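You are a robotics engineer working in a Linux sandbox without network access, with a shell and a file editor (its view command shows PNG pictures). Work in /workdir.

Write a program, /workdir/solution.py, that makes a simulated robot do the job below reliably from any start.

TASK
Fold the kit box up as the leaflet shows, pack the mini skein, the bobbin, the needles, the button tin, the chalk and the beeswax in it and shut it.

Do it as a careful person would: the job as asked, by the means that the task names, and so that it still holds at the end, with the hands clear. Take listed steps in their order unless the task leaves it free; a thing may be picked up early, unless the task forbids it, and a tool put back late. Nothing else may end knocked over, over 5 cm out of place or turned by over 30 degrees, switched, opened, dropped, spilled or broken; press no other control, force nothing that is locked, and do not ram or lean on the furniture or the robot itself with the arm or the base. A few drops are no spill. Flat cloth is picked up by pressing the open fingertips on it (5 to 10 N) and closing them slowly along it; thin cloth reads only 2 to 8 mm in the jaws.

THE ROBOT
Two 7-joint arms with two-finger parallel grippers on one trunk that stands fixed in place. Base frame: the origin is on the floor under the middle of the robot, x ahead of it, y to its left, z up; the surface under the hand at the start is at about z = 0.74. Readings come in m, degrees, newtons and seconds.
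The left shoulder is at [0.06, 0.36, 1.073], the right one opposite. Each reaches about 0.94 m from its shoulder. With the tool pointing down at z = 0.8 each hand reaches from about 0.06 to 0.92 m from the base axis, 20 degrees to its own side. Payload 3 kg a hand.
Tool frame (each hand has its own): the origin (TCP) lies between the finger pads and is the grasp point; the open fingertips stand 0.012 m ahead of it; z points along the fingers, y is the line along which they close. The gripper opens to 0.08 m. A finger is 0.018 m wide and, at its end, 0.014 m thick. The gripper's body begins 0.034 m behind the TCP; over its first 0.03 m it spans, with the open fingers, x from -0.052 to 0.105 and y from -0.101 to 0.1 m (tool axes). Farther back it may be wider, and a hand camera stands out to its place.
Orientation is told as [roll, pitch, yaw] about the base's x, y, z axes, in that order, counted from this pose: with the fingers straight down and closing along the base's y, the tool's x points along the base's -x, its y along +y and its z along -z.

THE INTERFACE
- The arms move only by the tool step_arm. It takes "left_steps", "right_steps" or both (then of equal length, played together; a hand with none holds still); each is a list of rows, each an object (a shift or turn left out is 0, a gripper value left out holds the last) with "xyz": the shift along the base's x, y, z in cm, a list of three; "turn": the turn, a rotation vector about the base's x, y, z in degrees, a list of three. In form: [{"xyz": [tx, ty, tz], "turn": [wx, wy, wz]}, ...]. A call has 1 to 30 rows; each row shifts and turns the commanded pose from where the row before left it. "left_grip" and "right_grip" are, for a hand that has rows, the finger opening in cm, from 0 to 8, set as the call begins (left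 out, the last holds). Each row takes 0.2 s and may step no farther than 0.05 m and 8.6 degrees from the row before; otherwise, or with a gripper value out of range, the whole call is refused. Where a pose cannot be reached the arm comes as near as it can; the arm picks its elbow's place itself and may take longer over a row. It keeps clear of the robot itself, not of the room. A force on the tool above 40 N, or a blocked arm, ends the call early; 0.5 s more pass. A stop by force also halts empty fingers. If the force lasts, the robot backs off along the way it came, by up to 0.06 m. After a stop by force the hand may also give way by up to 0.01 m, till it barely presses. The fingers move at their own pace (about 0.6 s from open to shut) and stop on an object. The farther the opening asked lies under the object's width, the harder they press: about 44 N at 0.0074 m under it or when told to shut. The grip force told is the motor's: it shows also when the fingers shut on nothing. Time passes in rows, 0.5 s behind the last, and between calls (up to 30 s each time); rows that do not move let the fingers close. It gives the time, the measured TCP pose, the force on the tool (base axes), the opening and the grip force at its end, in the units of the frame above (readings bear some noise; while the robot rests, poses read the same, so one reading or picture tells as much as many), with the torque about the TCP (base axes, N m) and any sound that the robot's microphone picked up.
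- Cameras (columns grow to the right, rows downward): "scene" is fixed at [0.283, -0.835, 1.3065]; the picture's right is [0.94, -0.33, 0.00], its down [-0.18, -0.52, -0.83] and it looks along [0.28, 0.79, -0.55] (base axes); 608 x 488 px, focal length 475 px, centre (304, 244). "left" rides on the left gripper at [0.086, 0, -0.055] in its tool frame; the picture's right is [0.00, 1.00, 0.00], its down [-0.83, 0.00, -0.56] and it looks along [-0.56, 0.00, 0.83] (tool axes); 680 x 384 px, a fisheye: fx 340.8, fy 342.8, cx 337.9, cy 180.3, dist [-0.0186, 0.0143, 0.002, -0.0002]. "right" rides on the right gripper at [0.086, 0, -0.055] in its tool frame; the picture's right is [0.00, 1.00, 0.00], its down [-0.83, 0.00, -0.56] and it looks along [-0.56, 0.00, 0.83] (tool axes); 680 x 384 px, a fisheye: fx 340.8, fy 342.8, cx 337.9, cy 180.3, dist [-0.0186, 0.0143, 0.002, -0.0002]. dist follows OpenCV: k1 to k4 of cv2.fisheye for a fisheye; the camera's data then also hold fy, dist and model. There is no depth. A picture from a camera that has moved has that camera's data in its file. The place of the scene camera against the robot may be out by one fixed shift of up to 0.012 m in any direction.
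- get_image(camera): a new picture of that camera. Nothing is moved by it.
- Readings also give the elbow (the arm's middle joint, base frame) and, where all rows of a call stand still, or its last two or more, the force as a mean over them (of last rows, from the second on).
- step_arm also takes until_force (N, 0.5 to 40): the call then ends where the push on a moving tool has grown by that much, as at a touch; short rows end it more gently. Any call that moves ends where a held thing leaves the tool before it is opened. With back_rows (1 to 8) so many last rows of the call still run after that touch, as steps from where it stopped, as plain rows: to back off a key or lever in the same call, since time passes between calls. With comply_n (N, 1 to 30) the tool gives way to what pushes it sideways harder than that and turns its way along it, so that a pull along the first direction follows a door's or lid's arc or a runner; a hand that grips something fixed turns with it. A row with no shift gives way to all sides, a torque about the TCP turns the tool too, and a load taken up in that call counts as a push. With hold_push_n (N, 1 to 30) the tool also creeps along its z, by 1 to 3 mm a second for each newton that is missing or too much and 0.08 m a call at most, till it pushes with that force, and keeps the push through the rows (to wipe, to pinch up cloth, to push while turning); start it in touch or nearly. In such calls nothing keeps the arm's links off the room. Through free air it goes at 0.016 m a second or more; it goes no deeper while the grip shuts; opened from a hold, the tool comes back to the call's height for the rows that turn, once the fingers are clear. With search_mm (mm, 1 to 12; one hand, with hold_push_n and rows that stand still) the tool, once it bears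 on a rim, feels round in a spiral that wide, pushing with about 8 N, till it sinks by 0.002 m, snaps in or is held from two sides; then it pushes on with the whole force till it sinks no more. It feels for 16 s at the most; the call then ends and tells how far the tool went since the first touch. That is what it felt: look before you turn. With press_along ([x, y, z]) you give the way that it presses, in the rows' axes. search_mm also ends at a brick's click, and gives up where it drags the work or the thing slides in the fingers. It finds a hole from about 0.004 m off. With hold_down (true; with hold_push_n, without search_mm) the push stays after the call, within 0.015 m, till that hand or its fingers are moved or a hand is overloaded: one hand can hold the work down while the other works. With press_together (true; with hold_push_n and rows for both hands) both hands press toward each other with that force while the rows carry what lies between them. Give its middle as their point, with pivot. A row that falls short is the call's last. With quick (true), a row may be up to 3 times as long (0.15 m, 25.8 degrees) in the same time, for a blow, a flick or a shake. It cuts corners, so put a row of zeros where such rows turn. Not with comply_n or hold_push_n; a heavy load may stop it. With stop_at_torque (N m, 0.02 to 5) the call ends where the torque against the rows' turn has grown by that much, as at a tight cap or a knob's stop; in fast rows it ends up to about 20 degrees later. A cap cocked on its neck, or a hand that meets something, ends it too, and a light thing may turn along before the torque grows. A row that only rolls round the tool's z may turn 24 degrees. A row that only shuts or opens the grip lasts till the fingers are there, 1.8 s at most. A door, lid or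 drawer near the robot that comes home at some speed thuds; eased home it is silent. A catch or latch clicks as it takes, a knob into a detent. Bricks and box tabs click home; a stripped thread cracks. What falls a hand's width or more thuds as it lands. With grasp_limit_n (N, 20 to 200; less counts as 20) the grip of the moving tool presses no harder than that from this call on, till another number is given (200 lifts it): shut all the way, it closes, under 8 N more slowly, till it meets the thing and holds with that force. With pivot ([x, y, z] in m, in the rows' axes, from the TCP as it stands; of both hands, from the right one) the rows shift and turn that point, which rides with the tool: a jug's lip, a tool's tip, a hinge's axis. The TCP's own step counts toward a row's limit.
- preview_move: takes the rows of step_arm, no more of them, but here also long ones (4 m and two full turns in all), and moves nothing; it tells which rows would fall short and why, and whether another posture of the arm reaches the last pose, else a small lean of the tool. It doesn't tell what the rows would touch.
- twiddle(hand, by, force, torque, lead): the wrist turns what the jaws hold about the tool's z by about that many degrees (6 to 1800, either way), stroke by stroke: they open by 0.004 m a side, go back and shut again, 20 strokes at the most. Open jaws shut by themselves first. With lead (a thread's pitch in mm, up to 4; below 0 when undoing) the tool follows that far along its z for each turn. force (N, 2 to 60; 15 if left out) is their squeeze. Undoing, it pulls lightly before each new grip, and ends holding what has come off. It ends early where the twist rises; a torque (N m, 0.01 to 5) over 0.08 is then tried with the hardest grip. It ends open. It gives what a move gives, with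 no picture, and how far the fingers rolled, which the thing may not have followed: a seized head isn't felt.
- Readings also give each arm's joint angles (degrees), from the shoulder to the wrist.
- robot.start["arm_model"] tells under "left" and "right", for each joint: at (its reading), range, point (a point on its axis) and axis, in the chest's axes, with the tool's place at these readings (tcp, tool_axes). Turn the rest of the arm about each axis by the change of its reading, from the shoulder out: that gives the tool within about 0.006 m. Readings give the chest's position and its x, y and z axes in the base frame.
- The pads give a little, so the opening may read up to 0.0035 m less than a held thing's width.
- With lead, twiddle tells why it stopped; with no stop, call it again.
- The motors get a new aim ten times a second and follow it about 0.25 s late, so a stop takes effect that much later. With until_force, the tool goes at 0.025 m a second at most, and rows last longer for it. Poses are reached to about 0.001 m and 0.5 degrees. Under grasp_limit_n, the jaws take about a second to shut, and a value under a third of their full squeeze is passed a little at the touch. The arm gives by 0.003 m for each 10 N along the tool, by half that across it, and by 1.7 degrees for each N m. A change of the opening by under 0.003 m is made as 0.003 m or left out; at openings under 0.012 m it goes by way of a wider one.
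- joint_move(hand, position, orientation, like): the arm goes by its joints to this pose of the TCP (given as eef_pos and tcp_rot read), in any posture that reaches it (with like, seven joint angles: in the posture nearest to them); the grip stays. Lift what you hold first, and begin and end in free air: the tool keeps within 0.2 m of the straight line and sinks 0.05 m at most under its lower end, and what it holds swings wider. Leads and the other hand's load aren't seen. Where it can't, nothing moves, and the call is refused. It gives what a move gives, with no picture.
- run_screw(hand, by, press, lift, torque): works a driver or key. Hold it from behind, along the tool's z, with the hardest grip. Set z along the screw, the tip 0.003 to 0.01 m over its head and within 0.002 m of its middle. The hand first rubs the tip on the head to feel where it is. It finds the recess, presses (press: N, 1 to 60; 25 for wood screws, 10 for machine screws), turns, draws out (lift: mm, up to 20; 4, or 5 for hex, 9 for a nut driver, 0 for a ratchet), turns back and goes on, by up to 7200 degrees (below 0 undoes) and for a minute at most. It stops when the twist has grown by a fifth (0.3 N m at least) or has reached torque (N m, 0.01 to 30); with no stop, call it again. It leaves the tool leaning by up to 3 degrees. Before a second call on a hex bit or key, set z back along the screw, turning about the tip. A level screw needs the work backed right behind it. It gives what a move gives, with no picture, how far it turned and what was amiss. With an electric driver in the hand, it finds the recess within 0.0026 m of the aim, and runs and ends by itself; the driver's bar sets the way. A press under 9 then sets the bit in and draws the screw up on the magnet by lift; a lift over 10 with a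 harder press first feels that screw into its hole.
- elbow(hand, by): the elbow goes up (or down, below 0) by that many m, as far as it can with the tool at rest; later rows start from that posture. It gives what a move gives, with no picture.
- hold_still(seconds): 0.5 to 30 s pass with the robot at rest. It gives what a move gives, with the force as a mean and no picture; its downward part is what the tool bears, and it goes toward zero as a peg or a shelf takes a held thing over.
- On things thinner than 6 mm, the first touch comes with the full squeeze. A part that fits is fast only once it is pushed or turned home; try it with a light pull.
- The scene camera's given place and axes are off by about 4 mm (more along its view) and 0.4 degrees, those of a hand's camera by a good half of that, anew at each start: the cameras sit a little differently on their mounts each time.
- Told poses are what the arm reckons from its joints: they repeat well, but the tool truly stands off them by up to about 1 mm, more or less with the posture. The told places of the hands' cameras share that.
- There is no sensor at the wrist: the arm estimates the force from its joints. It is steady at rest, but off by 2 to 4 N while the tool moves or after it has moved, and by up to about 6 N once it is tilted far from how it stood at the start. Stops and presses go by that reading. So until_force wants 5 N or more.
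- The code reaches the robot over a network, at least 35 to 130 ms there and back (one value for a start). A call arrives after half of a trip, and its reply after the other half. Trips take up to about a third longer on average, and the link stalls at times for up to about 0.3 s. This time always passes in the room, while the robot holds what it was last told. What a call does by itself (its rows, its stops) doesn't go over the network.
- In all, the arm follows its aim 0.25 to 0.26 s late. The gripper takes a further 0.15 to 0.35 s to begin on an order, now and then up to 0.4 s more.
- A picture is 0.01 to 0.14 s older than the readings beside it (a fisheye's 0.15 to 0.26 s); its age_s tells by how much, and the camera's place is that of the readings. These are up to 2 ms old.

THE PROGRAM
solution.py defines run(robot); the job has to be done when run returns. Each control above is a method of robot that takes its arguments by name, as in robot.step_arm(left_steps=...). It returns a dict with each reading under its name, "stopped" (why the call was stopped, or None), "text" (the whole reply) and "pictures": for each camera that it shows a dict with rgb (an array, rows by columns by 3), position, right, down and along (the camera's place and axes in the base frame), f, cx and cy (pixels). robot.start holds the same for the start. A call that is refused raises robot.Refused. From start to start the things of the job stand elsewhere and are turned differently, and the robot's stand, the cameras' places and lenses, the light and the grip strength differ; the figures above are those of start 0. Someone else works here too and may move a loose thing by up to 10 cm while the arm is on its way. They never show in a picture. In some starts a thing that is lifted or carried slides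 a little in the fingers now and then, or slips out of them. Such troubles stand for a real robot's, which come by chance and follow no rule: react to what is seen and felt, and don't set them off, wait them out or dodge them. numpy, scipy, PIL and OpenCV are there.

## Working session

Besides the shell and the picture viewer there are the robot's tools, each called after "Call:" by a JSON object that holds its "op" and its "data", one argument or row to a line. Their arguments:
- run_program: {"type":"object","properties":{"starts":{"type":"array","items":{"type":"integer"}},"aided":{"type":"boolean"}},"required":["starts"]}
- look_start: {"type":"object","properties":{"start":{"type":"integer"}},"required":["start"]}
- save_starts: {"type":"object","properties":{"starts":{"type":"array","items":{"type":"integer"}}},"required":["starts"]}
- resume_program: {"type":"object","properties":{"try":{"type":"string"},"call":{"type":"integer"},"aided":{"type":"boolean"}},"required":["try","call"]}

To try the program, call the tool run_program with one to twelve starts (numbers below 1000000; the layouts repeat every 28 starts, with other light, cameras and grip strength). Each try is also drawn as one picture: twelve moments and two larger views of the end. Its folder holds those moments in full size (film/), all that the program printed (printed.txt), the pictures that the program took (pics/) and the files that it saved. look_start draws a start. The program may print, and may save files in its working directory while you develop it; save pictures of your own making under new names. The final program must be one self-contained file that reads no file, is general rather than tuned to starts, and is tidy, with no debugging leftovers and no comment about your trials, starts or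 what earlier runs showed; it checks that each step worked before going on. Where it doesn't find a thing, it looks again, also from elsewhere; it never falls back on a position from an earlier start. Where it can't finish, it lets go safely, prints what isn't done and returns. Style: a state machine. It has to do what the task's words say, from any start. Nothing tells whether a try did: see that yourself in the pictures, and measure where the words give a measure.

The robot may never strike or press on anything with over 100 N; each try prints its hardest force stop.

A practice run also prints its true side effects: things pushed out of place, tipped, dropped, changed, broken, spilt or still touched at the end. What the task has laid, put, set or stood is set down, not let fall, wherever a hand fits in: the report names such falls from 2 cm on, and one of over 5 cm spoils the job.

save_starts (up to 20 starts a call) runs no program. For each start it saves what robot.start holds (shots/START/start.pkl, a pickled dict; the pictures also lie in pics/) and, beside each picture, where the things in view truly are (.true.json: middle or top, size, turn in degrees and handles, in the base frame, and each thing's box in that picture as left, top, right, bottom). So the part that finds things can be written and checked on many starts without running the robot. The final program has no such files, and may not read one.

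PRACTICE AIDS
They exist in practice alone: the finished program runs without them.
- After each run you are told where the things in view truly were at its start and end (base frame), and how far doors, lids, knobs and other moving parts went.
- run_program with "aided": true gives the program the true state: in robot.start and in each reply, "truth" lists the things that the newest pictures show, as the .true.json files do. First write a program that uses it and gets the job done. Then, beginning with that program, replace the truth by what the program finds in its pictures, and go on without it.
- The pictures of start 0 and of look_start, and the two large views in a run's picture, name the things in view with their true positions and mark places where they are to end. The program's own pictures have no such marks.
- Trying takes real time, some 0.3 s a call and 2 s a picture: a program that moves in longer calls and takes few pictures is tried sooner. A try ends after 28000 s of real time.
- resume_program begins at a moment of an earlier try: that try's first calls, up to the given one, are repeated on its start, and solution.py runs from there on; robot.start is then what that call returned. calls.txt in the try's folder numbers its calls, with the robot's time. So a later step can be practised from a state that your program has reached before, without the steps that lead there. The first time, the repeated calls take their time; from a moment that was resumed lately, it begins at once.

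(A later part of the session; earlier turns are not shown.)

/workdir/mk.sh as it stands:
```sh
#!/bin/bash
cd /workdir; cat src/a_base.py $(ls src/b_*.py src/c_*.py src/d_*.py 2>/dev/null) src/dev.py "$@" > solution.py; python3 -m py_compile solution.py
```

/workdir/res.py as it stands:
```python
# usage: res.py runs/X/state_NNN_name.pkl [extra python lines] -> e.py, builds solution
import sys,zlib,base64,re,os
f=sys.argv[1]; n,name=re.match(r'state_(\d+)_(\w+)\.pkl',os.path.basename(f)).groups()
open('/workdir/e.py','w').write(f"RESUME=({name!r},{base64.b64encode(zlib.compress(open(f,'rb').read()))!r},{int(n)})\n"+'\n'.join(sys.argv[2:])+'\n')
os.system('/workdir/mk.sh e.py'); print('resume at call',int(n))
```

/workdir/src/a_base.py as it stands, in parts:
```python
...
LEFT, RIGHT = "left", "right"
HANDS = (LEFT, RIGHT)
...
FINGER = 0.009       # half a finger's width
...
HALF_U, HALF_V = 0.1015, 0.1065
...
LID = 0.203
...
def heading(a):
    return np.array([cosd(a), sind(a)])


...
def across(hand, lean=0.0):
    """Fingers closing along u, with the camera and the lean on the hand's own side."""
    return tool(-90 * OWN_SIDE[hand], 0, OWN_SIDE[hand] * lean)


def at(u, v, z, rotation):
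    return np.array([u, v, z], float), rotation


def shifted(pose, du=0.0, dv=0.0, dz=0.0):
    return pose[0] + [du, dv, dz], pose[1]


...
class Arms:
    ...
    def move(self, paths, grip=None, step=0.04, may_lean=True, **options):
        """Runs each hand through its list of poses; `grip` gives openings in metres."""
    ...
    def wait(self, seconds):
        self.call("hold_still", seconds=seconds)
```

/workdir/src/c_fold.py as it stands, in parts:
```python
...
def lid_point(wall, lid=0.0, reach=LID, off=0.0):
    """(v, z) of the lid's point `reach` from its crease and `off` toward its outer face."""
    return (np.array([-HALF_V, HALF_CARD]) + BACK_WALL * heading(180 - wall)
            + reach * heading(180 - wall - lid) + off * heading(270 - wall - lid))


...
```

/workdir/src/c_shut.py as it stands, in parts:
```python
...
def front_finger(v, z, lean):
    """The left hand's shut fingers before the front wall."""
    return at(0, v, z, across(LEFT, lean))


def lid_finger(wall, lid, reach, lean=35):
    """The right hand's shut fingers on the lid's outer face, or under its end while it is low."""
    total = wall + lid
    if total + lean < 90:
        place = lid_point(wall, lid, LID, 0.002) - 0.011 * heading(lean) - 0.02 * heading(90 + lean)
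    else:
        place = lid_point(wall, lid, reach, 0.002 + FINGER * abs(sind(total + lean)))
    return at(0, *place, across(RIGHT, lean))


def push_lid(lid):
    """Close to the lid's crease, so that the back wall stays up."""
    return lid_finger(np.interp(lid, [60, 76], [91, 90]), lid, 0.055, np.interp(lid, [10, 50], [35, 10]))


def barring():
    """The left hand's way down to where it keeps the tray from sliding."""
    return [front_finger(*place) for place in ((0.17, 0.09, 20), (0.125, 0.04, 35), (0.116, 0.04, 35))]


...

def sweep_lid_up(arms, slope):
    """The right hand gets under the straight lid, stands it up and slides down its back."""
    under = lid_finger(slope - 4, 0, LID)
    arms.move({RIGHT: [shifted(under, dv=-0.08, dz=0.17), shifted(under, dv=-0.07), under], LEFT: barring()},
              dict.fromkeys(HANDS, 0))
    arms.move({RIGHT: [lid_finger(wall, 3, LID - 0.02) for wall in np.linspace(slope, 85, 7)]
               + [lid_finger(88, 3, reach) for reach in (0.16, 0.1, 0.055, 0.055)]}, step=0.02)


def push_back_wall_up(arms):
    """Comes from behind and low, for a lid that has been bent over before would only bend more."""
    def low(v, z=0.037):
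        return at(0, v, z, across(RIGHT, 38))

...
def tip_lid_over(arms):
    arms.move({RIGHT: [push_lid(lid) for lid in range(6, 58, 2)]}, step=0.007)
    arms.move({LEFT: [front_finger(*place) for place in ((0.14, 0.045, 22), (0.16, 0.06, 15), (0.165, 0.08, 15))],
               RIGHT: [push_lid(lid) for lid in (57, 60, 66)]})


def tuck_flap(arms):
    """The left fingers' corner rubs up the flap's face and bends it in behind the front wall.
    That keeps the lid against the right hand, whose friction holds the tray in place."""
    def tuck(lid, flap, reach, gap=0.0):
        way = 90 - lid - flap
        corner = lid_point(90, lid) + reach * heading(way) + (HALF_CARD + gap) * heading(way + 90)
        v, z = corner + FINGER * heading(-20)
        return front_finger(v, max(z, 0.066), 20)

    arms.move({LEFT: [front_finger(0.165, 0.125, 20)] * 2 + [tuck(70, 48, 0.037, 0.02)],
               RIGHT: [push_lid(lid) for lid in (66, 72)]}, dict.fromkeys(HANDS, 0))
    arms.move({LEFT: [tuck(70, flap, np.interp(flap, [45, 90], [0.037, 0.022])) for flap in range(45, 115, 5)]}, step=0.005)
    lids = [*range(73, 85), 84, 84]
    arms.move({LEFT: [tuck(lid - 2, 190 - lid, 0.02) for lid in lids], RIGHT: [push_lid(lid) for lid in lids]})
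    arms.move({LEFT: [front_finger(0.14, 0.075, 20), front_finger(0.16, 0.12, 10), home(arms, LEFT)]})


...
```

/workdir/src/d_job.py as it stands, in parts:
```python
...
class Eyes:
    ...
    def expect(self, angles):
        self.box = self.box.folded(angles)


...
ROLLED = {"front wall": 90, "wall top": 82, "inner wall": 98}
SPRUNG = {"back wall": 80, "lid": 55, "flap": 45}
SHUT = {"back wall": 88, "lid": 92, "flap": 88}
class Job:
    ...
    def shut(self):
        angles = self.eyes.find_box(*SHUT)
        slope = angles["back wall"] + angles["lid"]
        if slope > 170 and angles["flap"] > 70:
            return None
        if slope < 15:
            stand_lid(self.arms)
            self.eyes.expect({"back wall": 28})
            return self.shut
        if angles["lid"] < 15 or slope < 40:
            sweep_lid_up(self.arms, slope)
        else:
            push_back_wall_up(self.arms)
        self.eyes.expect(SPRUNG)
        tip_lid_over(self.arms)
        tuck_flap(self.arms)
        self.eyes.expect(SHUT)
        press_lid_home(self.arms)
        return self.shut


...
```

```bash
cd /workdir && python3 - <<'E'
p='src/c_shut.py'; s=open(p).read()
a=s.index('def sweep_lid_up'); b=s.index('def tuck_flap')
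s=s[:a]+'''def sweep_lid_over(arms, slope):
    """The right hand gets under the straight lid, stands it up, slides down its back and tips it over."""
    under = lid_finger(slope - 4, 0, LID)
    arms.move({RIGHT: [shifted(under, dv=-0.08, dz=0.17), shifted(under, dv=-0.07), under], LEFT: barring()},
              dict.fromkeys(HANDS, 0))
    arms.move({RIGHT: [lid_finger(wall, 3, LID - 0.02) for wall in np.linspace(slope, 85, 7)]
               + [lid_finger(88, 3, reach) for reach in (0.16, 0.1, 0.055, 0.055)]}, step=0.02)
    arms.move({RIGHT: [push_lid(lid) for lid in range(6, 58, 2)]}, step=0.007)


def shove_lid_over(arms):
    """For a lid that has sprung open again: stands the back wall up and climbs from it onto the lid."""
    def behind(v, z=0.029):
        return at(0, v, z, across(RIGHT, 35))

    arms.move({RIGHT: [behind(-0.42, 0.2), behind(-0.36)], LEFT: barring()}, dict.fromkeys(HANDS, 0))
    arms.move({RIGHT: [behind(-HALF_V - FINGER)]}, step=0.01)
    arms.wait(10)
    arms.move({RIGHT: [behind(-HALF_V - FINGER, 0.056), lid_finger(90, 58, 0.01), lid_finger(90, 58, 0.03, 25),
                       push_lid(57)]}, step=0.004)


'''+s[b:]
s=s.replace('''    arms.move({LEFT: [front_finger(0.165, 0.125, 20)] * 2 + [tuck(70, 48, 0.037, 0.02)],
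               RIGHT: [push_lid(lid) for lid in (66, 72)]}, dict.fromkeys(HANDS, 0))
''','''    way_up = (0.14, 0.045, 22), (0.16, 0.06, 15), (0.165, 0.08, 15), (0.165, 0.125, 20), (0.165, 0.125, 20)
    arms.move({LEFT: [front_finger(*place) for place in way_up] + [tuck(70, 48, 0.037, 0.02)],
               RIGHT: [push_lid(lid) for lid in (57, 60, 66, 66, 72)]})
''')
open(p,'w').write(s)
p='src/d_job.py'; s=open(p).read()
s=s.replace('''            sweep_lid_up(self.arms, slope)
        else:
            push_back_wall_up(self.arms)
        self.eyes.expect(SPRUNG)
        tip_lid_over(self.arms)
''','''            sweep_lid_over(self.arms, slope)
        else:
            shove_lid_over(self.arms)
        self.eyes.expect(SPRUNG)
''')
s=s.replace('SPRUNG = {"back wall": 80, "lid": 55, "flap": 45}','SPRUNG = {"back wall": 55, "lid": 45, "flap": 45}')
open(p,'w').write(s)
E
python3 res.py runs/091_start101/state_358_shut.pkl MAXSET=3 '_t=tuck_flap; _n=[0]
def tuck_flap(arms):
    _n[0]+=1
    if _n[0]==1: raise Setback("test")
    if _n[0]==2: return arms.move({LEFT:[front_finger(0.16,0.06,20),front_finger(0.18,0.12,10),home(arms,LEFT)],RIGHT:[push_lid(k) for k in range(58,85,2)]})
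    _t(arms)'
```

```text
resume at call 358
```

Call:
{"op": "resume_program", "data": {
  "try": "091_start101",
  "call": 358,
  "aided": true
}}

```text
start 101: the program ran to its end; ended at 779 s after 43 calls; force stops 2, the hardest at 42 N; side effects: none; picture: runs/100_start101/film.png
truly, at the start (base frame, m): kit box middle [0.39, -0.028, 0.741], turned 180.0 degrees; mini skein middle [0.378, 0.307, 0.75], turned -179.0 degrees; kit box inside top [0.39, -0.029, 0.743], turned 180.0 degrees; bobbin middle [0.335, 0.394, 0.75], turned 33.0 degrees; needles middle [0.418, 0.424, 0.748], turned 176.0 degrees; button tin middle [0.512, 0.305, 0.749], turned -69.0 degrees; chalk middle [0.543, 0.21, 0.748], turned -179.0 degrees; beeswax middle [0.298, 0.285, 0.748], turned 73.0 degrees; kit box left front ear middle [0.519, 0.104, 0.741], turned to -0.0 degrees (shut 90.0, open 0.0); kit box front wall middle [0.391, 0.106, 0.741], turned to -0.0 degrees (shut 90.0, open 0.0); kit box left side middle [0.518, -0.028, 0.741], turned to 0.0 degrees (shut 90.0, open 0.0); kit box wall top middle [0.391, 0.136, 0.741], turned to -0.0 degrees (shut 90.0, open 0.0); kit box inner wall middle [0.391, 0.165, 0.741], turned to 0.0 degrees (shut 90.0, open 0.0); kit box right front ear middle [0.263, 0.106, 0.741], turned to -0.0 degrees (shut 90.0, open 0.0); kit box left back ear middle [0.518, -0.161, 0.741], turned to 0.0 degrees (shut 90.0, open 0.0); kit box right side middle [0.262, -0.027, 0.741], turned to 0.0 degrees (shut 90.0, open 0.0)
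truly, at the end (base frame, m): kit box middle [0.42, -0.038, 0.741], turned -178.0 degrees; mini skein middle [0.463, -0.079, 0.753], turned -163.0 degrees; kit box inside top [0.42, -0.04, 0.743], turned -178.0 degrees; bobbin middle [0.377, 0.031, 0.753], turned 126.0 degrees; needles middle [0.378, -0.072, 0.751], turned -4.0 degrees; button tin middle [0.376, -0.009, 0.752], turned -69.0 degrees; chalk middle [0.457, -0.019, 0.751], turned -179.0 degrees; beeswax middle [0.456, 0.029, 0.751], turned 4.0 degrees; kit box lid flap middle [0.429, -0.273, 0.975], turned to 48.8 degrees (shut 90.0, open 0.0); kit box wall top middle [0.417, 0.065, 0.795], turned to 81.7 degrees (shut 90.0, open 0.0); kit box front wall middle [0.417, 0.068, 0.768], turned to 89.5 degrees (shut 90.0, open 0.0); kit box lid middle [0.427, -0.233, 0.865], turned to 21.5 degrees (shut 90.0, open 0.0); kit box right lid wing middle [0.332, -0.22, 0.878], turned to 95.6 degrees (shut 90.0, open 0.0); kit box left lid wing middle [0.521, -0.213, 0.878], turned to 95.7 degrees (shut 90.0, open 0.0); kit box left side middle [0.522, -0.035, 0.768], turned to 89.4 degrees (shut 90.0, open 0.0); kit box right side middle [0.318, -0.042, 0.768], turned to 89.0 degrees (shut 90.0, open 0.0)
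truly, parts that move: kit box left front ear turns from 90 (shut) to 0 (open) degrees: -0 at the start, -0 to -0 on the way, -0 at the end; kit box front wall turns from 90 (shut) to 0 (open) degrees: -0 at the start, -0 to 90.5 on the way, 89.5 at the end; kit box left side turns from 90 (shut) to 0 (open) degrees: 0 at the start, 0 to 89.9 on the way, 89.4 at the end; kit box wall top turns from 90 (shut) to 0 (open) degrees: -0 at the start, -0 to 81.7 on the way, 81.7 at the end; kit box inner wall turns from 90 (shut) to 0 (open) degrees: 0 at the start, 0 to 99.1 on the way, 97.9 at the end; kit box right front ear turns from 90 (shut) to 0 (open) degrees: -0 at the start, -0 to -0 on the way, -0 at the end; kit box left back ear turns from 90 (shut) to 0 (open) degrees: 0 at the start, 0 to 102.1 on the way, 91.4 at the end; kit box right side turns from 90 (shut) to 0 (open) degrees: 0 at the start, 0 to 89.6 on the way, 89 at the end
Setback while trying to shut the lid: test
Setback while trying to shut the lid: stopped in row 21 (right hand): the force on the tool passed its limit at 41 N (the readings are from after the stop); the commanded pose is now the measured one
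Setback while trying to shut the lid: stopped in row 21 (right hand): the force on the tool passed its limit at 42 N (the readings are from after the stop); the commanded pose is now the measured one
stopped
END  | 1,33 y2 WT=82 FL=49 FW=90 IW=98 LW=96 LID=22 RW=96 LS=89 RS=89 BW=60 LBE=91 RBE=91
```

```bash
cd /workdir; cut -c1-250 runs/100_start101/log.txt | sed -e 's/RS=.*IW=[0-9/]*//' | tail -n +16 | grep -v -E "travel|go_home"
```

```text
*** Setback while trying to shut the lid: test
703s #374 back_off L -1,158,140 F-1,-1,-1 s1 R -0,-102,141 F-0,-0,-0 s-1 | -2,17 y-0 FL=49 LID=35 BW=72
=== shut #377
   == track 0.3s #380 (0.417,-0.096,0.2) q=0.99 err 1.3,-0.8,0.2  BW=38/72 LID=35/21 RW=101/96 LW=102/96 FL=45/49
714s #381 shove_lid_ R -0,-361,29 F-2,0,0 s5 L -0,116,40 F-1,1,0 s6 | -1,-0 y-0 
719s #382 shove_lid_ R 0,-115,29 F-0,-4,-1 s-2 | -1,2 y-0 LID=26 BW=88
730s #383 shove_lid_ L 0,117,40 F-1,3,-0 s6 R 0,-115,29 F-0,-4,-0 s-2 | -1,2 y-0 
734s #384 shove_lid_ R 2,-94,78 F1,-5,1 s-1 STOP stopped in row 21 (right hand): the force on the tool passed its limit at 41 N ( | 2,14 y-0 t7 LID=29 BW=91 LBE=101 RBE=101
*** Setback while trying to shut the lid: stopped in row 21 (right hand): the force on the tool passed its limit at 41 N (the readings are from after the stop); the commanded pose is now the measured one
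736s #385 back_off L 3,172,139 F0,-1,-0 s0 R 2,-134,140 F-0,-1,-1 s1 | 1,26 y-0 BW=62
=== shut #388
   == track 0.3s #391 (0.419,-0.071,-0.4) q=0.98 err 0.6,-0.9,-0.4  BW=43/62 LID=36/22 RW=103/96 LW=103/96 FL=45/49
747s #392 shove_lid_ R -0,-360,29 F-0,-1,-0 s4 L 0,116,40 F-0,1,-0 s4 | -1,-0 y0 LID=21 RS=89
752s #393 shove_lid_ R 0,-116,29 F-0,-4,-0 s-2 | -1,1 y0 LID=26 BW=87
763s #394 shove_lid_ L 0,117,40 F0,3,-1 s4 R 0,-116,29 F-0,-4,0 s-2 | -1,1 y0 BW=88
767s #395 shove_lid_ R 2,-94,77 F-1,-5,1 w3.7g0 s-1 STOP stopped in row 21 (right hand): the force on the tool passed its limit at 42 N ( | 0,14 y0 t7 WT=82 LID=29 BW=91 LBE=102 RBE=102
*** Setback while trying to shut the lid: stopped in row 21 (right hand): the force on the tool passed its limit at 42 N (the readings are from after the stop); the commanded pose is now the measured one
769s #396 back_off L 1,172,140 F1,-1,-2 s0 | 1,32 y2 BW=75 LBE=91 RBE=91
771s #397 back_off R 3,-93,77 F-1,-1,0 w40.0g0 s-1 | 1,33 y2 
773s #398 back_off R 3,-133,140 F-1,-1,1 w40.0g0 s0 | 1,33 y2 BW=60
=== shut #401
*** stopped
*** END  | 1,33 y2 WT=82 FL=49 FW=90 IW=98 LW=96 LID=22 RW=96 LS=89 RS=89 BW=60 LBE=91 RBE=91
```

```bash
cd /workdir && python3 - <<'E'
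p='src/c_shut.py'; s=open(p).read()
s=s.replace('''def shove_lid_over(arms):
    """For a lid that has sprung open again: stands the back wall up and climbs from it onto the lid."""''','''def shove_lid_over(arms, lid):
    """For a lid that has sprung back to that bend: stands the back wall up and climbs onto the lid."""''')
s=s.replace('''    arms.move({RIGHT: [behind(-HALF_V - FINGER, 0.056), lid_finger(90, 58, 0.01), lid_finger(90, 58, 0.03, 25),
                       push_lid(57)]}, step=0.004)
''','''    arms.move({RIGHT: [behind(-HALF_V - FINGER, 0.056), lid_finger(90, lid, 0.02)]
               + [push_lid(angle) for angle in np.linspace(lid, 56, 12)]}, step=0.005)
''')
open(p,'w').write(s)
p='src/d_job.py'; s=open(p).read()
s=s.replace("shove_lid_over(self.arms)","shove_lid_over(self.arms, np.clip(slope - SPRUNG[\"back wall\"], 6, 54))")
s=s.replace('SPRUNG = {"back wall": 55, "lid": 45, "flap": 45}','SPRUNG = {"back wall": 58, "lid": 40, "flap": 45}')
open(p,'w').write(s)
E
python3 res.py runs/091_start101/state_358_shut.pkl MAXSET=3 '_t=tuck_flap; _n=[0]
def tuck_flap(arms):
    _n[0]+=1
    if _n[0]==1: raise Setback("test")
    if _n[0]==2: return arms.move({LEFT:[front_finger(0.16,0.06,20),front_finger(0.18,0.12,10),home(arms,LEFT)],RIGHT:[push_lid(k) for k in range(58,85,2)]})
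    _t(arms)'
```

```text
resume at call 358
```

Call:
{"op": "resume_program", "data": {
  "try": "091_start101",
  "call": 358,
  "aided": true
}}

```text
start 101: the program ran to its end; ended at 785 s after 48 calls; force stops 2, the hardest at 45 N; side effects: none; picture: runs/101_start101/film.png
truly, at the start (base frame, m): kit box middle [0.39, -0.028, 0.741], turned 180.0 degrees; mini skein middle [0.378, 0.307, 0.75], turned -179.0 degrees; kit box inside top [0.39, -0.029, 0.743], turned 180.0 degrees; bobbin middle [0.335, 0.394, 0.75], turned 33.0 degrees; needles middle [0.418, 0.424, 0.748], turned 176.0 degrees; button tin middle [0.512, 0.305, 0.749], turned -69.0 degrees; chalk middle [0.543, 0.21, 0.748], turned -179.0 degrees; beeswax middle [0.298, 0.285, 0.748], turned 73.0 degrees; kit box left front ear middle [0.519, 0.104, 0.741], turned to -0.0 degrees (shut 90.0, open 0.0); kit box front wall middle [0.391, 0.106, 0.741], turned to -0.0 degrees (shut 90.0, open 0.0); kit box left side middle [0.518, -0.028, 0.741], turned to 0.0 degrees (shut 90.0, open 0.0); kit box wall top middle [0.391, 0.136, 0.741], turned to -0.0 degrees (shut 90.0, open 0.0); kit box inner wall middle [0.391, 0.165, 0.741], turned to 0.0 degrees (shut 90.0, open 0.0); kit box right front ear middle [0.263, 0.106, 0.741], turned to -0.0 degrees (shut 90.0, open 0.0); kit box left back ear middle [0.518, -0.161, 0.741], turned to 0.0 degrees (shut 90.0, open 0.0); kit box right side middle [0.262, -0.027, 0.741], turned to 0.0 degrees (shut 90.0, open 0.0)
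truly, at the end (base frame, m): kit box middle [0.416, -0.025, 0.741], turned -179.0 degrees; mini skein middle [0.459, -0.056, 0.753], turned -152.0 degrees; kit box inside top [0.416, -0.026, 0.743], turned -179.0 degrees; bobbin middle [0.379, 0.056, 0.753], turned 125.0 degrees; needles middle [0.369, -0.046, 0.751], turned -16.0 degrees; button tin middle [0.378, 0.017, 0.752], turned -73.0 degrees; chalk middle [0.453, 0.001, 0.751], turned 178.0 degrees; beeswax middle [0.455, 0.046, 0.751], turned -2.0 degrees; kit box lid flap middle [0.419, -0.264, 0.973], turned to 48.8 degrees (shut 90.0, open 0.0); kit box wall top middle [0.414, 0.079, 0.795], turned to 81.2 degrees (shut 90.0, open 0.0); kit box lid middle [0.418, -0.222, 0.864], turned to 21.3 degrees (shut 90.0, open 0.0); kit box front wall middle [0.414, 0.082, 0.768], turned to 89.5 degrees (shut 90.0, open 0.0); kit box inner wall middle [0.414, 0.075, 0.769], turned to 97.9 degrees (shut 90.0, open 0.0); kit box right lid wing middle [0.323, -0.207, 0.877], turned to 95.6 degrees (shut 90.0, open 0.0); kit box left lid wing middle [0.513, -0.204, 0.877], turned to 95.8 degrees (shut 90.0, open 0.0); kit box left side middle [0.517, -0.023, 0.768], turned to 89.1 degrees (shut 90.0, open 0.0)
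truly, parts that move: kit box left front ear turns from 90 (shut) to 0 (open) degrees: -0 at the start, -0 to -0 on the way, -0 at the end; kit box front wall turns from 90 (shut) to 0 (open) degrees: -0 at the start, -0 to 90.5 on the way, 89.5 at the end; kit box left side turns from 90 (shut) to 0 (open) degrees: 0 at the start, 0 to 89.9 on the way, 89.1 at the end; kit box wall top turns from 90 (shut) to 0 (open) degrees: -0 at the start, -0 to 81.2 on the way, 81.2 at the end; kit box inner wall turns from 90 (shut) to 0 (open) degrees: 0 at the start, 0 to 99.1 on the way, 97.9 at the end; kit box right front ear turns from 90 (shut) to 0 (open) degrees: -0 at the start, -0 to -0 on the way, -0 at the end; kit box left back ear turns from 90 (shut) to 0 (open) degrees: 0 at the start, 0 to 108.4 on the way, 91.4 at the end; kit box right side turns from 90 (shut) to 0 (open) degrees: 0 at the start, 0 to 89.6 on the way, 89.1 at the end
Setback while trying to shut the lid: test
Setback while trying to shut the lid: stopped in row 27 (right hand): the force on the tool passed its limit at 44 N (the readings are from after the stop); the commanded pose is now the measured one
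Setback while trying to shut the lid: stopped in row 26 (right hand): the force on the tool passed its limit at 45 N (the readings are from after the stop); the commanded pose is now the measured one
stopped
END  | 0,18 y2 WT=81 FL=49 FW=90 IW=98 LW=96 LID=21 RW=96 LS=89 RS=89 BW=65 RBE=91 LBE=91
```

```bash
cd /workdir; cut -c1-200 runs/101_start101/log.txt | sed -e 's/RS=.*IW=[0-9/]*//' | tail -n +16 | grep -v -E "travel|go_home"
```

```text
*** Setback while trying to shut the lid: test
704s #374 back_off L 0,158,140 F-0,-0,1 s1 R -2,-101,140 F-1,-0,0 s-1 | -1,22 y0 LID=35 BW=71
=== shut #377
   == track 0.3s #380 (0.418,-0.091,-0.2) q=0.99 err 1.3,-0.7,-0.2  BW=38/71 LID=29/21 RW=99/96 LW=100/96 FL=45/49
714s #381 shove_lid_ R -0,-360,29 F-2,-2,1 s5 L -0,117,39 F-1,0,-0 s5 | -1,-0 y0 
720s #382 shove_lid_ R -1,-116,29 F-1,-3,-0 s-3 | -1,2 y0 LID=26 BW=87
730s #383 shove_lid_ L 0,117,40 F-1,2,-1 s5 R -1,-116,29 F-1,-3,-0 s-3 | -1,2 y0 
736s #384 shove_lid_ R 2,-89,106 F-0,-5,2 w9.7g0 s-0 STOP stopped in row 27 (right hand): the force on the tool passed its limit at 44 N ( | -1,9 y-1 t15 LID=30 BW=91 RBE=108 LBE=108
*** Setback while trying to shut the lid: stopped in row 27 (right hand): the force on the tool passed its limit at 44 N (the readings are from after the stop); the commanded pose is now the measured 
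738s #385 back_off L 2,170,140 F-1,0,-1 s0 | -4,49 y-1 LID=31 BW=70 LBE=91
740s #386 back_off R 1,-87,106 F0,-1,1 w40.0g0 s-0 | -4,49 y-1 
741s #387 back_off R 1,-127,156 F1,-2,-0 w40.0g0 s2 | -4,49 y-1 LID=29 BW=59
=== shut #390
   == track 0.2s #393 (0.416,-0.043,-0.7) q=0.92 err 1.1,-0.8,0.3  BW=44/59 LID=34/21 RW=104/96 LW=103/96 FL=45/49
   == track 0.2s #398 (0.416,-0.043,-0.6) q=0.99 err 0.8,-1.4,0.4  BW=40/59 LID=40/21 RW=103/96 LW=103/96 FL=45/49
755s #399 shove_lid_ R 0,-360,29 F-0,-1,-0 s7 L -0,116,40 F1,1,1 s1 | -1,0 y-0 RS=89
761s #400 shove_lid_ R -0,-115,29 F-2,-4,-0 s0 | -1,1 y-0 LID=26 BW=89
771s #401 shove_lid_ L -0,117,40 F0,3,1 s1 R -0,-115,29 F-2,-4,-1 s0 | -1,1 y-0 
777s #402 shove_lid_ R 2,-88,104 F2,-4,1 s-0 STOP stopped in row 26 (right hand): the force on the tool passed its limit at 45 N ( | 1,10 y-0 t14 LID=30 BW=91 RBE=106 LBE=106
*** Setback while trying to shut the lid: stopped in row 26 (right hand): the force on the tool passed its limit at 45 N (the readings are from after the stop); the commanded pose is now the measured 
779s #403 back_off L 1,171,139 F1,-0,-1 s0 R 3,-127,154 F0,-1,-0 s-0 | 0,18 y2 LID=32 BW=65
=== shut #406
*** stopped
*** END  | 0,18 y2 WT=81 FL=49 FW=90 IW=98 LW=96 LID=21 RW=96 LS=89 RS=89 BW=65 RBE=91 LBE=91
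```

```bash
cd /workdir && python3 - <<'E'
p='src/c_shut.py'; s=open(p).read()
a=s.index('def shove_lid_over'); b=s.index('def tuck_flap')
s=s[:a]+'''def shove_lid_over(arms, lid):
    """For a lid that has sprung back to that bend: stands the back wall up and climbs onto the lid."""
    def behind(v, z):
        return at(0, v, z, across(RIGHT, 35))

    arms.move({RIGHT: [behind(-0.42, 0.2), behind(-0.36, 0.029)], LEFT: barring()}, dict.fromkeys(HANDS, 0))
    arms.move({RIGHT: [behind(-0.15, 0.029), behind(-0.117, 0.041)]}, step=0.01)
    arms.wait(10)
    arms.move({RIGHT: [behind(-0.118, 0.061)] + [push_lid(angle) for angle in np.linspace(lid, 56, 12)]}, step=0.012)


'''+s[b:]
open(p,'w').write(s)
E
python3 res.py runs/091_start101/state_358_shut.pkl MAXSET=3 '_t=tuck_flap; _n=[0]
def tuck_flap(arms):
    _n[0]+=1
    if _n[0]==1: raise Setback("test")
    if _n[0]==2: return arms.move({LEFT:[front_finger(0.16,0.06,20),front_finger(0.18,0.12,10),home(arms,LEFT)],RIGHT:[push_lid(k) for k in range(58,85,2)]})
    _t(arms)'
```

```text
resume at call 358
```

Call:
{"op": "resume_program", "data": {
  "try": "091_start101",
  "call": 358,
  "aided": true
}}

```text
start 101: the program ran to its end; ended at 779 s after 48 calls; force stops 2, the hardest at 44 N; side effects: none; picture: runs/102_start101/film.png
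truly, at the start (base frame, m): kit box middle [0.39, -0.028, 0.741], turned 180.0 degrees; mini skein middle [0.378, 0.307, 0.75], turned -179.0 degrees; kit box inside top [0.39, -0.029, 0.743], turned 180.0 degrees; bobbin middle [0.335, 0.394, 0.75], turned 33.0 degrees; needles middle [0.418, 0.424, 0.748], turned 176.0 degrees; button tin middle [0.512, 0.305, 0.749], turned -69.0 degrees; chalk middle [0.543, 0.21, 0.748], turned -179.0 degrees; beeswax middle [0.298, 0.285, 0.748], turned 73.0 degrees; kit box left front ear middle [0.519, 0.104, 0.741], turned to -0.0 degrees (shut 90.0, open 0.0); kit box front wall middle [0.391, 0.106, 0.741], turned to -0.0 degrees (shut 90.0, open 0.0); kit box left side middle [0.518, -0.028, 0.741], turned to 0.0 degrees (shut 90.0, open 0.0); kit box wall top middle [0.391, 0.136, 0.741], turned to -0.0 degrees (shut 90.0, open 0.0); kit box inner wall middle [0.391, 0.165, 0.741], turned to 0.0 degrees (shut 90.0, open 0.0); kit box right front ear middle [0.263, 0.106, 0.741], turned to -0.0 degrees (shut 90.0, open 0.0); kit box left back ear middle [0.518, -0.161, 0.741], turned to 0.0 degrees (shut 90.0, open 0.0); kit box right side middle [0.262, -0.027, 0.741], turned to 0.0 degrees (shut 90.0, open 0.0)
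truly, at the end (base frame, m): kit box middle [0.411, -0.033, 0.741], turned 178.0 degrees; mini skein middle [0.456, -0.066, 0.753], turned -157.0 degrees; kit box inside top [0.411, -0.035, 0.743], turned 178.0 degrees; bobbin middle [0.375, 0.049, 0.753], turned 120.0 degrees; needles middle [0.365, -0.054, 0.751], turned -14.0 degrees; button tin middle [0.371, 0.01, 0.752], turned -74.0 degrees; chalk middle [0.449, -0.008, 0.751], turned 178.0 degrees; beeswax middle [0.452, 0.036, 0.751], turned -2.0 degrees; kit box lid flap middle [0.403, -0.275, 0.972], turned to 48.8 degrees (shut 90.0, open 0.0); kit box wall top middle [0.415, 0.07, 0.795], turned to 81.5 degrees (shut 90.0, open 0.0); kit box lid middle [0.405, -0.232, 0.863], turned to 21.0 degrees (shut 90.0, open 0.0); kit box front wall middle [0.415, 0.074, 0.768], turned to 89.5 degrees (shut 90.0, open 0.0); kit box left lid wing middle [0.5, -0.219, 0.876], turned to 95.6 degrees (shut 90.0, open 0.0); kit box right lid wing middle [0.31, -0.212, 0.876], turned to 95.5 degrees (shut 90.0, open 0.0); kit box left side middle [0.513, -0.037, 0.768], turned to 89.1 degrees (shut 90.0, open 0.0); kit box right side middle [0.309, -0.03, 0.768], turned to 88.8 degrees (shut 90.0, open 0.0)
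truly, parts that move: kit box left front ear turns from 90 (shut) to 0 (open) degrees: -0 at the start, -0 to -0 on the way, -0 at the end; kit box front wall turns from 90 (shut) to 0 (open) degrees: -0 at the start, -0 to 90.5 on the way, 89.5 at the end; kit box left side turns from 90 (shut) to 0 (open) degrees: 0 at the start, 0 to 89.9 on the way, 89.1 at the end; kit box wall top turns from 90 (shut) to 0 (open) degrees: -0 at the start, -0 to 81.5 on the way, 81.5 at the end; kit box inner wall turns from 90 (shut) to 0 (open) degrees: 0 at the start, 0 to 99.1 on the way, 97.9 at the end; kit box right front ear turns from 90 (shut) to 0 (open) degrees: -0 at the start, -0 to -0 on the way, -0 at the end; kit box left back ear turns from 90 (shut) to 0 (open) degrees: 0 at the start, 0 to 107.7 on the way, 91.3 at the end; kit box right side turns from 90 (shut) to 0 (open) degrees: 0 at the start, 0 to 89.6 on the way, 88.8 at the end
Setback while trying to shut the lid: test
Setback while trying to shut the lid: stopped in row 14 (right hand): the force on the tool passed its limit at 42 N (the readings are from after the stop); the commanded pose is now the measured one
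Setback while trying to shut the lid: stopped in row 16 (right hand): the force on the tool passed its limit at 44 N (the readings are from after the stop); the commanded pose is now the measured one
stopped
END  | 0,16 y-1 WT=82 FL=49 FW=90 IW=98 LW=96 LID=21 RW=96 LS=89 RS=89 BW=65 LBE=91 RBE=91
```

```bash
cd /workdir; cut -c1-200 runs/102_start101/log.txt | sed -e 's/RS=.*IW=[0-9/]*//' | tail -n +16 | grep -v -E "travel|go_home"
```

```text
*** Setback while trying to shut the lid: test
703s #374 back_off L -0,158,141 F-2,-1,-1 s1 R -0,-101,141 F-1,0,-0 s-1 | -2,16 y-0 FL=49 LID=35 BW=72
=== shut #377
   == track 0.3s #380 (0.417,-0.097,-0.2) q=1.00 err 0.8,-1.3,-0.2  BW=39/73 LID=39/21 RW=103/96 LW=101/96 FL=45/49
714s #381 shove_lid_ R -0,-360,29 F-3,-0,0 s5 L 0,117,40 F-2,1,0 s6 | -1,0 y0 
719s #382 shove_lid_ R -1,-117,41 F-0,-4,-0 s-2 | -1,1 y0 LID=26 BW=86
730s #383 shove_lid_ L 0,117,40 F-1,3,-0 s6 R -1,-117,41 F-0,-4,-0 s-2 | -1,1 y0 
733s #384 shove_lid_ R 1,-89,107 F-1,-6,2 w9.8g0 s-0 STOP stopped in row 14 (right hand): the force on the tool passed its limit at 42 N ( | -1,8 y-1 t15 LID=31 BW=91 LBE=108 RBE=108
*** Setback while trying to shut the lid: stopped in row 14 (right hand): the force on the tool passed its limit at 42 N (the readings are from after the stop); the commanded pose is now the measured 
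735s #385 back_off L 2,171,140 F-0,-1,-0 s0 | -8,49 y-1 BW=70 LBE=91 RBE=90
737s #386 back_off R 1,-88,107 F-1,-1,1 w40.0g0 s-0 | -8,49 y-1 
738s #387 back_off R -0,-128,156 F-0,0,-0 w40.0g0 s2 | -8,49 y-1 LID=29 BW=59
=== shut #390
   == track 0.3s #393 (0.411,-0.048,-1.3) q=0.91 err 1.9,-0.4,-0.3  BW=42/59 LID=30/21 RW=103/96 LW=103/96 FL=45/49
   == track 0.3s #398 (0.410,-0.049,-1.3) q=0.99 err 1.2,-1.1,-0.3  BW=40/39 LID=28/21 RW=100/96 LW=101/96 FL=45/49
752s #399 shove_lid_ R 0,-360,29 F-1,-2,-0 s7 L -0,116,40 F0,-0,0 s2 | -1,0 y0 BW=39
757s #400 shove_lid_ R -0,-118,41 F-1,-2,-0 s-0 | -1,1 y0 LID=26 BW=87
768s #401 shove_lid_ L -1,116,40 F0,1,0 s2 R 0,-118,41 F-0,-2,-0 s-0 | -1,1 y0 
772s #402 shove_lid_ R 2,-89,105 F-1,-6,2 w1.0g1 s-0 STOP stopped in row 16 (right hand): the force on the tool passed its limit at 44 N ( | 1,9 y-1 t15 LID=30 BW=91 LBE=106 RBE=106
*** Setback while trying to shut the lid: stopped in row 16 (right hand): the force on the tool passed its limit at 44 N (the readings are from after the stop); the commanded pose is now the measured 
774s #403 back_off L 1,170,140 F1,-0,-1 s-0 R 3,-128,155 F-1,-1,-0 s0 | 0,16 y-1 WT=82 LID=32 BW=65 LBE=91
=== shut #406
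*** stopped
*** END  | 0,16 y-1 WT=82 FL=49 FW=90 IW=98 LW=96 LID=21 RW=96 LS=89 RS=89 BW=65 LBE=91 RBE=91
```

```bash
cd /workdir && python3 - <<'E'
p='src/c_shut.py'; s=open(p).read()
a=s.index('def shove_lid_over'); b=s.index('def tuck_flap')
s=s[:a]+'''def shove_lid_over(arms, lid):
    """For a lid that has sprung back to that bend: stands the back wall up and climbs onto the lid."""
    def behind(v, z):
        return at(0, v, z, across(RIGHT, 38))

    arms.move({RIGHT: [behind(-0.42, 0.2), behind(-0.36, 0.033)], LEFT: barring()}, dict.fromkeys(HANDS, 0))
    arms.move({RIGHT: [behind(-0.145, 0.033), behind(-0.116, 0.039)]}, step=0.01)
    arms.wait(10)
    arms.move({RIGHT: [behind(-0.117, 0.061)] * 10}, step=0.003)
    arms.move({RIGHT: [push_lid(angle) for angle in np.linspace(lid, 56, 12)]}, step=0.007)


'''+s[b:]
open(p,'w').write(s)
E
python3 res.py runs/091_start101/state_358_shut.pkl MAXSET=2 '_t=tuck_flap; _n=[0]
def tuck_flap(arms):
    _n[0]+=1
    if _n[0]==1: raise Setback("test")
    if _n[0]==2: return arms.move({LEFT:[front_finger(0.16,0.06,20),front_finger(0.18,0.12,10),home(arms,LEFT)],RIGHT:[push_lid(k) for k in range(58,85,2)]})
    _t(arms)'
```

```text
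resume at call 358
```

Call:
{"op": "resume_program", "data": {
  "try": "091_start101",
  "call": 358,
  "aided": true
}}

```text
start 101: the program ran to its end; ended at 748 s after 33 calls; force stops 1, the hardest at 43 N; side effects: none; picture: runs/103_start101/film.png
truly, at the start (base frame, m): kit box middle [0.39, -0.028, 0.741], turned 180.0 degrees; mini skein middle [0.378, 0.307, 0.75], turned -179.0 degrees; kit box inside top [0.39, -0.029, 0.743], turned 180.0 degrees; bobbin middle [0.335, 0.394, 0.75], turned 33.0 degrees; needles middle [0.418, 0.424, 0.748], turned 176.0 degrees; button tin middle [0.512, 0.305, 0.749], turned -69.0 degrees; chalk middle [0.543, 0.21, 0.748], turned -179.0 degrees; beeswax middle [0.298, 0.285, 0.748], turned 73.0 degrees; kit box left front ear middle [0.519, 0.104, 0.741], turned to -0.0 degrees (shut 90.0, open 0.0); kit box front wall middle [0.391, 0.106, 0.741], turned to -0.0 degrees (shut 90.0, open 0.0); kit box left side middle [0.518, -0.028, 0.741], turned to 0.0 degrees (shut 90.0, open 0.0); kit box wall top middle [0.391, 0.136, 0.741], turned to -0.0 degrees (shut 90.0, open 0.0); kit box inner wall middle [0.391, 0.165, 0.741], turned to 0.0 degrees (shut 90.0, open 0.0); kit box right front ear middle [0.263, 0.106, 0.741], turned to -0.0 degrees (shut 90.0, open 0.0); kit box left back ear middle [0.518, -0.161, 0.741], turned to 0.0 degrees (shut 90.0, open 0.0); kit box right side middle [0.262, -0.027, 0.741], turned to 0.0 degrees (shut 90.0, open 0.0)
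truly, at the end (base frame, m): kit box middle [0.415, -0.046, 0.741], turned -179.0 degrees; mini skein middle [0.453, -0.098, 0.753], turned -175.0 degrees; kit box inside top [0.415, -0.048, 0.743], turned -179.0 degrees; bobbin middle [0.374, 0.027, 0.753], turned 121.0 degrees; needles middle [0.372, -0.077, 0.751], turned -8.0 degrees; button tin middle [0.372, -0.013, 0.752], turned -71.0 degrees; chalk middle [0.452, -0.039, 0.751], turned -178.0 degrees; beeswax middle [0.452, 0.019, 0.751], turned 1.0 degrees; kit box lid flap middle [0.418, -0.287, 0.972], turned to 48.8 degrees (shut 90.0, open 0.0); kit box wall top middle [0.414, 0.057, 0.795], turned to 81.1 degrees (shut 90.0, open 0.0); kit box front wall middle [0.414, 0.061, 0.768], turned to 89.5 degrees (shut 90.0, open 0.0); kit box lid middle [0.417, -0.244, 0.863], turned to 21.0 degrees (shut 90.0, open 0.0); kit box left lid wing middle [0.512, -0.227, 0.877], turned to 95.8 degrees (shut 90.0, open 0.0); kit box right lid wing middle [0.322, -0.229, 0.877], turned to 95.6 degrees (shut 90.0, open 0.0); kit box left side middle [0.517, -0.045, 0.768], turned to 89.5 degrees (shut 90.0, open 0.0); kit box right side middle [0.313, -0.047, 0.768], turned to 89.1 degrees (shut 90.0, open 0.0)
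truly, parts that move: kit box left front ear turns from 90 (shut) to 0 (open) degrees: -0 at the start, -0 to -0 on the way, -0 at the end; kit box front wall turns from 90 (shut) to 0 (open) degrees: -0 at the start, -0 to 90.5 on the way, 89.5 at the end; kit box left side turns from 90 (shut) to 0 (open) degrees: 0 at the start, 0 to 89.9 on the way, 89.5 at the end; kit box wall top turns from 90 (shut) to 0 (open) degrees: -0 at the start, -0 to 81.1 on the way, 81.1 at the end; kit box inner wall turns from 90 (shut) to 0 (open) degrees: 0 at the start, 0 to 99.1 on the way, 98.3 at the end; kit box right front ear turns from 90 (shut) to 0 (open) degrees: -0 at the start, -0 to -0 on the way, -0 at the end; kit box left back ear turns from 90 (shut) to 0 (open) degrees: 0 at the start, 0 to 104.2 on the way, 91.3 at the end; kit box right side turns from 90 (shut) to 0 (open) degrees: 0 at the start, 0 to 89.6 on the way, 89.1 at the end
Setback while trying to shut the lid: test
Setback while trying to shut the lid: stopped in row 16 (right hand): the force on the tool passed its limit at 43 N (the readings are from after the stop); the commanded pose is now the measured one
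stopped
END  | -2,48 y1 WT=81 FL=49 FW=90 IW=98 LW=96 LID=21 RW=96 LS=90 RS=89 BW=59 LBE=91 RBE=91
```

```bash
cd /workdir; cut -c1-200 runs/103_start101/log.txt | sed -e 's/RS=.*IW=[0-9/]*//' | tail -n +16 | grep -v -E "travel|go_home"
```

```text
*** Setback while trying to shut the lid: test
703s #374 back_off L -0,158,141 F-1,-0,-1 s1 R -0,-102,140 F-1,0,0 s-1 | -1,19 y-0 FL=49 LID=35 BW=72
=== shut #377
   == track 0.3s #380 (0.417,-0.094,0.2) q=0.99 err 1.2,-0.6,0.2  BW=38/72 LID=32/21 RW=100/96 LW=102/96 FL=45/49
713s #381 shove_lid_ R 0,-360,33 F-1,-0,1 s5 L -0,116,40 F-1,1,1 s6 | -1,-0 y-0 
719s #382 shove_lid_ R 1,-116,39 F-1,-2,-1 s-2 | -1,1 y-0 LID=25 BW=88
730s #383 shove_lid_ L -0,116,40 F-1,3,0 s5 R 1,-116,39 F-1,-3,-1 s-2 | -1,1 y-0 BW=89
734s #384 shove_lid_ R 1,-117,61 F-1,-2,-1 s-1 | -1,-1 y-0 t3 LID=26 BW=86
737s #385 shove_lid_ R 3,-89,106 F-0,-6,0 w10.0g0 s-0 STOP stopped in row 16 (right hand): the force on the tool passed its limit at 43 N ( | -1,9 y-1 t15 LID=30 BW=91 LBE=104 RBE=104
*** Setback while trying to shut the lid: stopped in row 16 (right hand): the force on the tool passed its limit at 43 N (the readings are from after the stop); the commanded pose is now the measured 
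739s #386 back_off L 1,170,140 F0,1,-0 s0 | -2,48 y1 LID=32 BW=70 LBE=91 RBE=91
741s #387 back_off R 4,-88,106 F1,-1,0 w40.0g0 s-0 | -2,48 y1 
742s #388 back_off R 4,-128,155 F-0,-1,-0 w40.0g0 s2 | -2,48 y1 LID=29 BW=59
=== shut #391
*** stopped
*** END  | -2,48 y1 WT=81 FL=49 FW=90 IW=98 LW=96 LID=21 RW=96 LS=90 RS=89 BW=59 LBE=91 RBE=91
```

```bash
cd /workdir; python3 - <<'E'
p='src/c_shut.py'; s=open(p).read()
a=s.index('def shove_lid_over'); b=s.index('def tuck_flap')
s=s[:a]+'''def shove_lid_over(arms, lid):
    """For a lid that has sprung back to that bend, which would only bend more under a push high up."""
    arc = [lid_finger(wall, lid, 0.016) for wall in range(45, 95, 5)]
    arms.move({RIGHT: [shifted(arc[0], dv=-0.25, dz=0.15), shifted(arc[0], dv=-0.2)], LEFT: barring()},
              dict.fromkeys(HANDS, 0))
    arms.move({RIGHT: arc[:1]}, step=0.015)
    arms.move({RIGHT: arc + [lid_finger(90, angle, 0.016) for angle in np.linspace(lid, 56, 8)]}, step=0.003)
    arms.move({RIGHT: [push_lid(57)]}, step=0.004)


'''+s[b:]
s=s.replace('''    """The right hand's shut fingers on the lid's outer face, or under its end while it is low."""
    total = wall + lid
    if total + lean < 90:
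        place = lid_point(wall, lid, LID, 0.002) - 0.011 * heading(lean) - 0.02 * heading(90 + lean)
''','''    """The right hand's shut fingers on the lid's outer face, or under its end while it is low."""
    total = wall + lid
    if total + lean < 90:
        place = lid_point(wall, lid, LID, 0.002) - 0.011 * heading(lean) - 0.02 * heading(90 + lean)
''')
open(p,'w').write(s)
p='src/d_job.py'; s=open(p).read()
s=s.replace("np.clip(slope - SPRUNG[\"back wall\"], 6, 54)","np.clip(angles[\"lid\"] - 5, 25, 52)")
s=s.replace('SPRUNG = {"back wall": 58, "lid": 40, "flap": 45}','SPRUNG = {"back wall": 50, "lid": 40, "flap": 45}')
open(p,'w').write(s)
E
python3 res.py runs/091_start101/state_358_shut.pkl MAXSET=2 '_t=tuck_flap; _n=[0]
def tuck_flap(arms):
    _n[0]+=1
    if _n[0]==1: raise Setback("test")
    if _n[0]==2: return arms.move({LEFT:[front_finger(0.16,0.06,20),front_finger(0.18,0.12,10),home(arms,LEFT)],RIGHT:[push_lid(k) for k in range(58,85,2)]})
    _t(arms)'
```

```text
resume at call 358
```

Call:
{"op": "resume_program", "data": {
  "try": "091_start101",
  "call": 358,
  "aided": true
}}

```text
start 101: the program ran to its end; ended at 995 s after 112 calls; force stops 0; side effects: none; picture: runs/104_start101/film.png
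truly, at the start (base frame, m): kit box middle [0.39, -0.028, 0.741], turned 180.0 degrees; mini skein middle [0.378, 0.307, 0.75], turned -179.0 degrees; kit box inside top [0.39, -0.029, 0.743], turned 180.0 degrees; bobbin middle [0.335, 0.394, 0.75], turned 33.0 degrees; needles middle [0.418, 0.424, 0.748], turned 176.0 degrees; button tin middle [0.512, 0.305, 0.749], turned -69.0 degrees; chalk middle [0.543, 0.21, 0.748], turned -179.0 degrees; beeswax middle [0.298, 0.285, 0.748], turned 73.0 degrees; kit box left front ear middle [0.519, 0.104, 0.741], turned to -0.0 degrees (shut 90.0, open 0.0); kit box front wall middle [0.391, 0.106, 0.741], turned to -0.0 degrees (shut 90.0, open 0.0); kit box left side middle [0.518, -0.028, 0.741], turned to 0.0 degrees (shut 90.0, open 0.0); kit box wall top middle [0.391, 0.136, 0.741], turned to -0.0 degrees (shut 90.0, open 0.0); kit box inner wall middle [0.391, 0.165, 0.741], turned to 0.0 degrees (shut 90.0, open 0.0); kit box right front ear middle [0.263, 0.106, 0.741], turned to -0.0 degrees (shut 90.0, open 0.0); kit box left back ear middle [0.518, -0.161, 0.741], turned to 0.0 degrees (shut 90.0, open 0.0); kit box right side middle [0.262, -0.027, 0.741], turned to 0.0 degrees (shut 90.0, open 0.0)
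truly, at the end (base frame, m): kit box middle [0.414, -0.175, 0.741], turned 180.0 degrees; mini skein middle [0.453, -0.241, 0.753], turned 180.0 degrees; kit box inside top [0.414, -0.177, 0.743], turned 180.0 degrees; needles middle [0.375, -0.229, 0.751], turned 0.0 degrees; button tin middle [0.373, -0.146, 0.752], turned -72.0 degrees; chalk middle [0.453, -0.16, 0.751], turned 180.0 degrees; kit box lid flap middle [0.415, -0.102, 0.913], turned to 38.4 degrees (shut 90.0, open 0.0); kit box wall top middle [0.415, -0.072, 0.795], turned to 82.1 degrees (shut 90.0, open 0.0); kit box front wall middle [0.415, -0.068, 0.768], turned to 89.5 degrees (shut 90.0, open 0.0); kit box lid middle [0.414, -0.206, 0.854], turned to 61.2 degrees (shut 90.0, open 0.0); kit box left lid wing middle [0.509, -0.191, 0.839], turned to 95.4 degrees (shut 90.0, open 0.0); kit box right lid wing middle [0.319, -0.191, 0.839], turned to 94.4 degrees (shut 90.0, open 0.0); kit box back wall middle [0.414, -0.285, 0.768], turned to 82.8 degrees (shut 90.0, open 0.0); kit box left back ear middle [0.486, -0.279, 0.768], turned to 89.2 degrees (shut 90.0, open 0.0); kit box right back ear middle [0.341, -0.279, 0.768], turned to 89.1 degrees (shut 90.0, open 0.0); kit box left side middle [0.516, -0.176, 0.768], turned to 89.7 degrees (shut 90.0, open 0.0)
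truly, parts that move: kit box left front ear turns from 90 (shut) to 0 (open) degrees: -0 at the start, -0 to -0 on the way, -0 at the end; kit box front wall turns from 90 (shut) to 0 (open) degrees: -0 at the start, -0 to 90.1 on the way, 89.5 at the end; kit box left side turns from 90 (shut) to 0 (open) degrees: 0 at the start, 0 to 89.9 on the way, 89.7 at the end; kit box wall top turns from 90 (shut) to 0 (open) degrees: -0 at the start, -0 to 82.1 on the way, 82.1 at the end; kit box inner wall turns from 90 (shut) to 0 (open) degrees: 0 at the start, 0 to 99.1 on the way, 97.1 at the end; kit box right front ear turns from 90 (shut) to 0 (open) degrees: -0 at the start, -0 to -0 on the way, -0 at the end; kit box left back ear turns from 90 (shut) to 0 (open) degrees: 0 at the start, 0 to 91.6 on the way, 89.2 at the end; kit box right side turns from 90 (shut) to 0 (open) degrees: 0 at the start, 0 to 89.6 on the way, 89.3 at the end
Setback while trying to shut the lid: test
Not done: shut the lid
END  | -1,-17 y0 WT=82 FL=38 FW=90 IW=97 LW=95 LID=61 RW=94 LS=90 RS=89 BW=83 RBE=89 LBE=89
```

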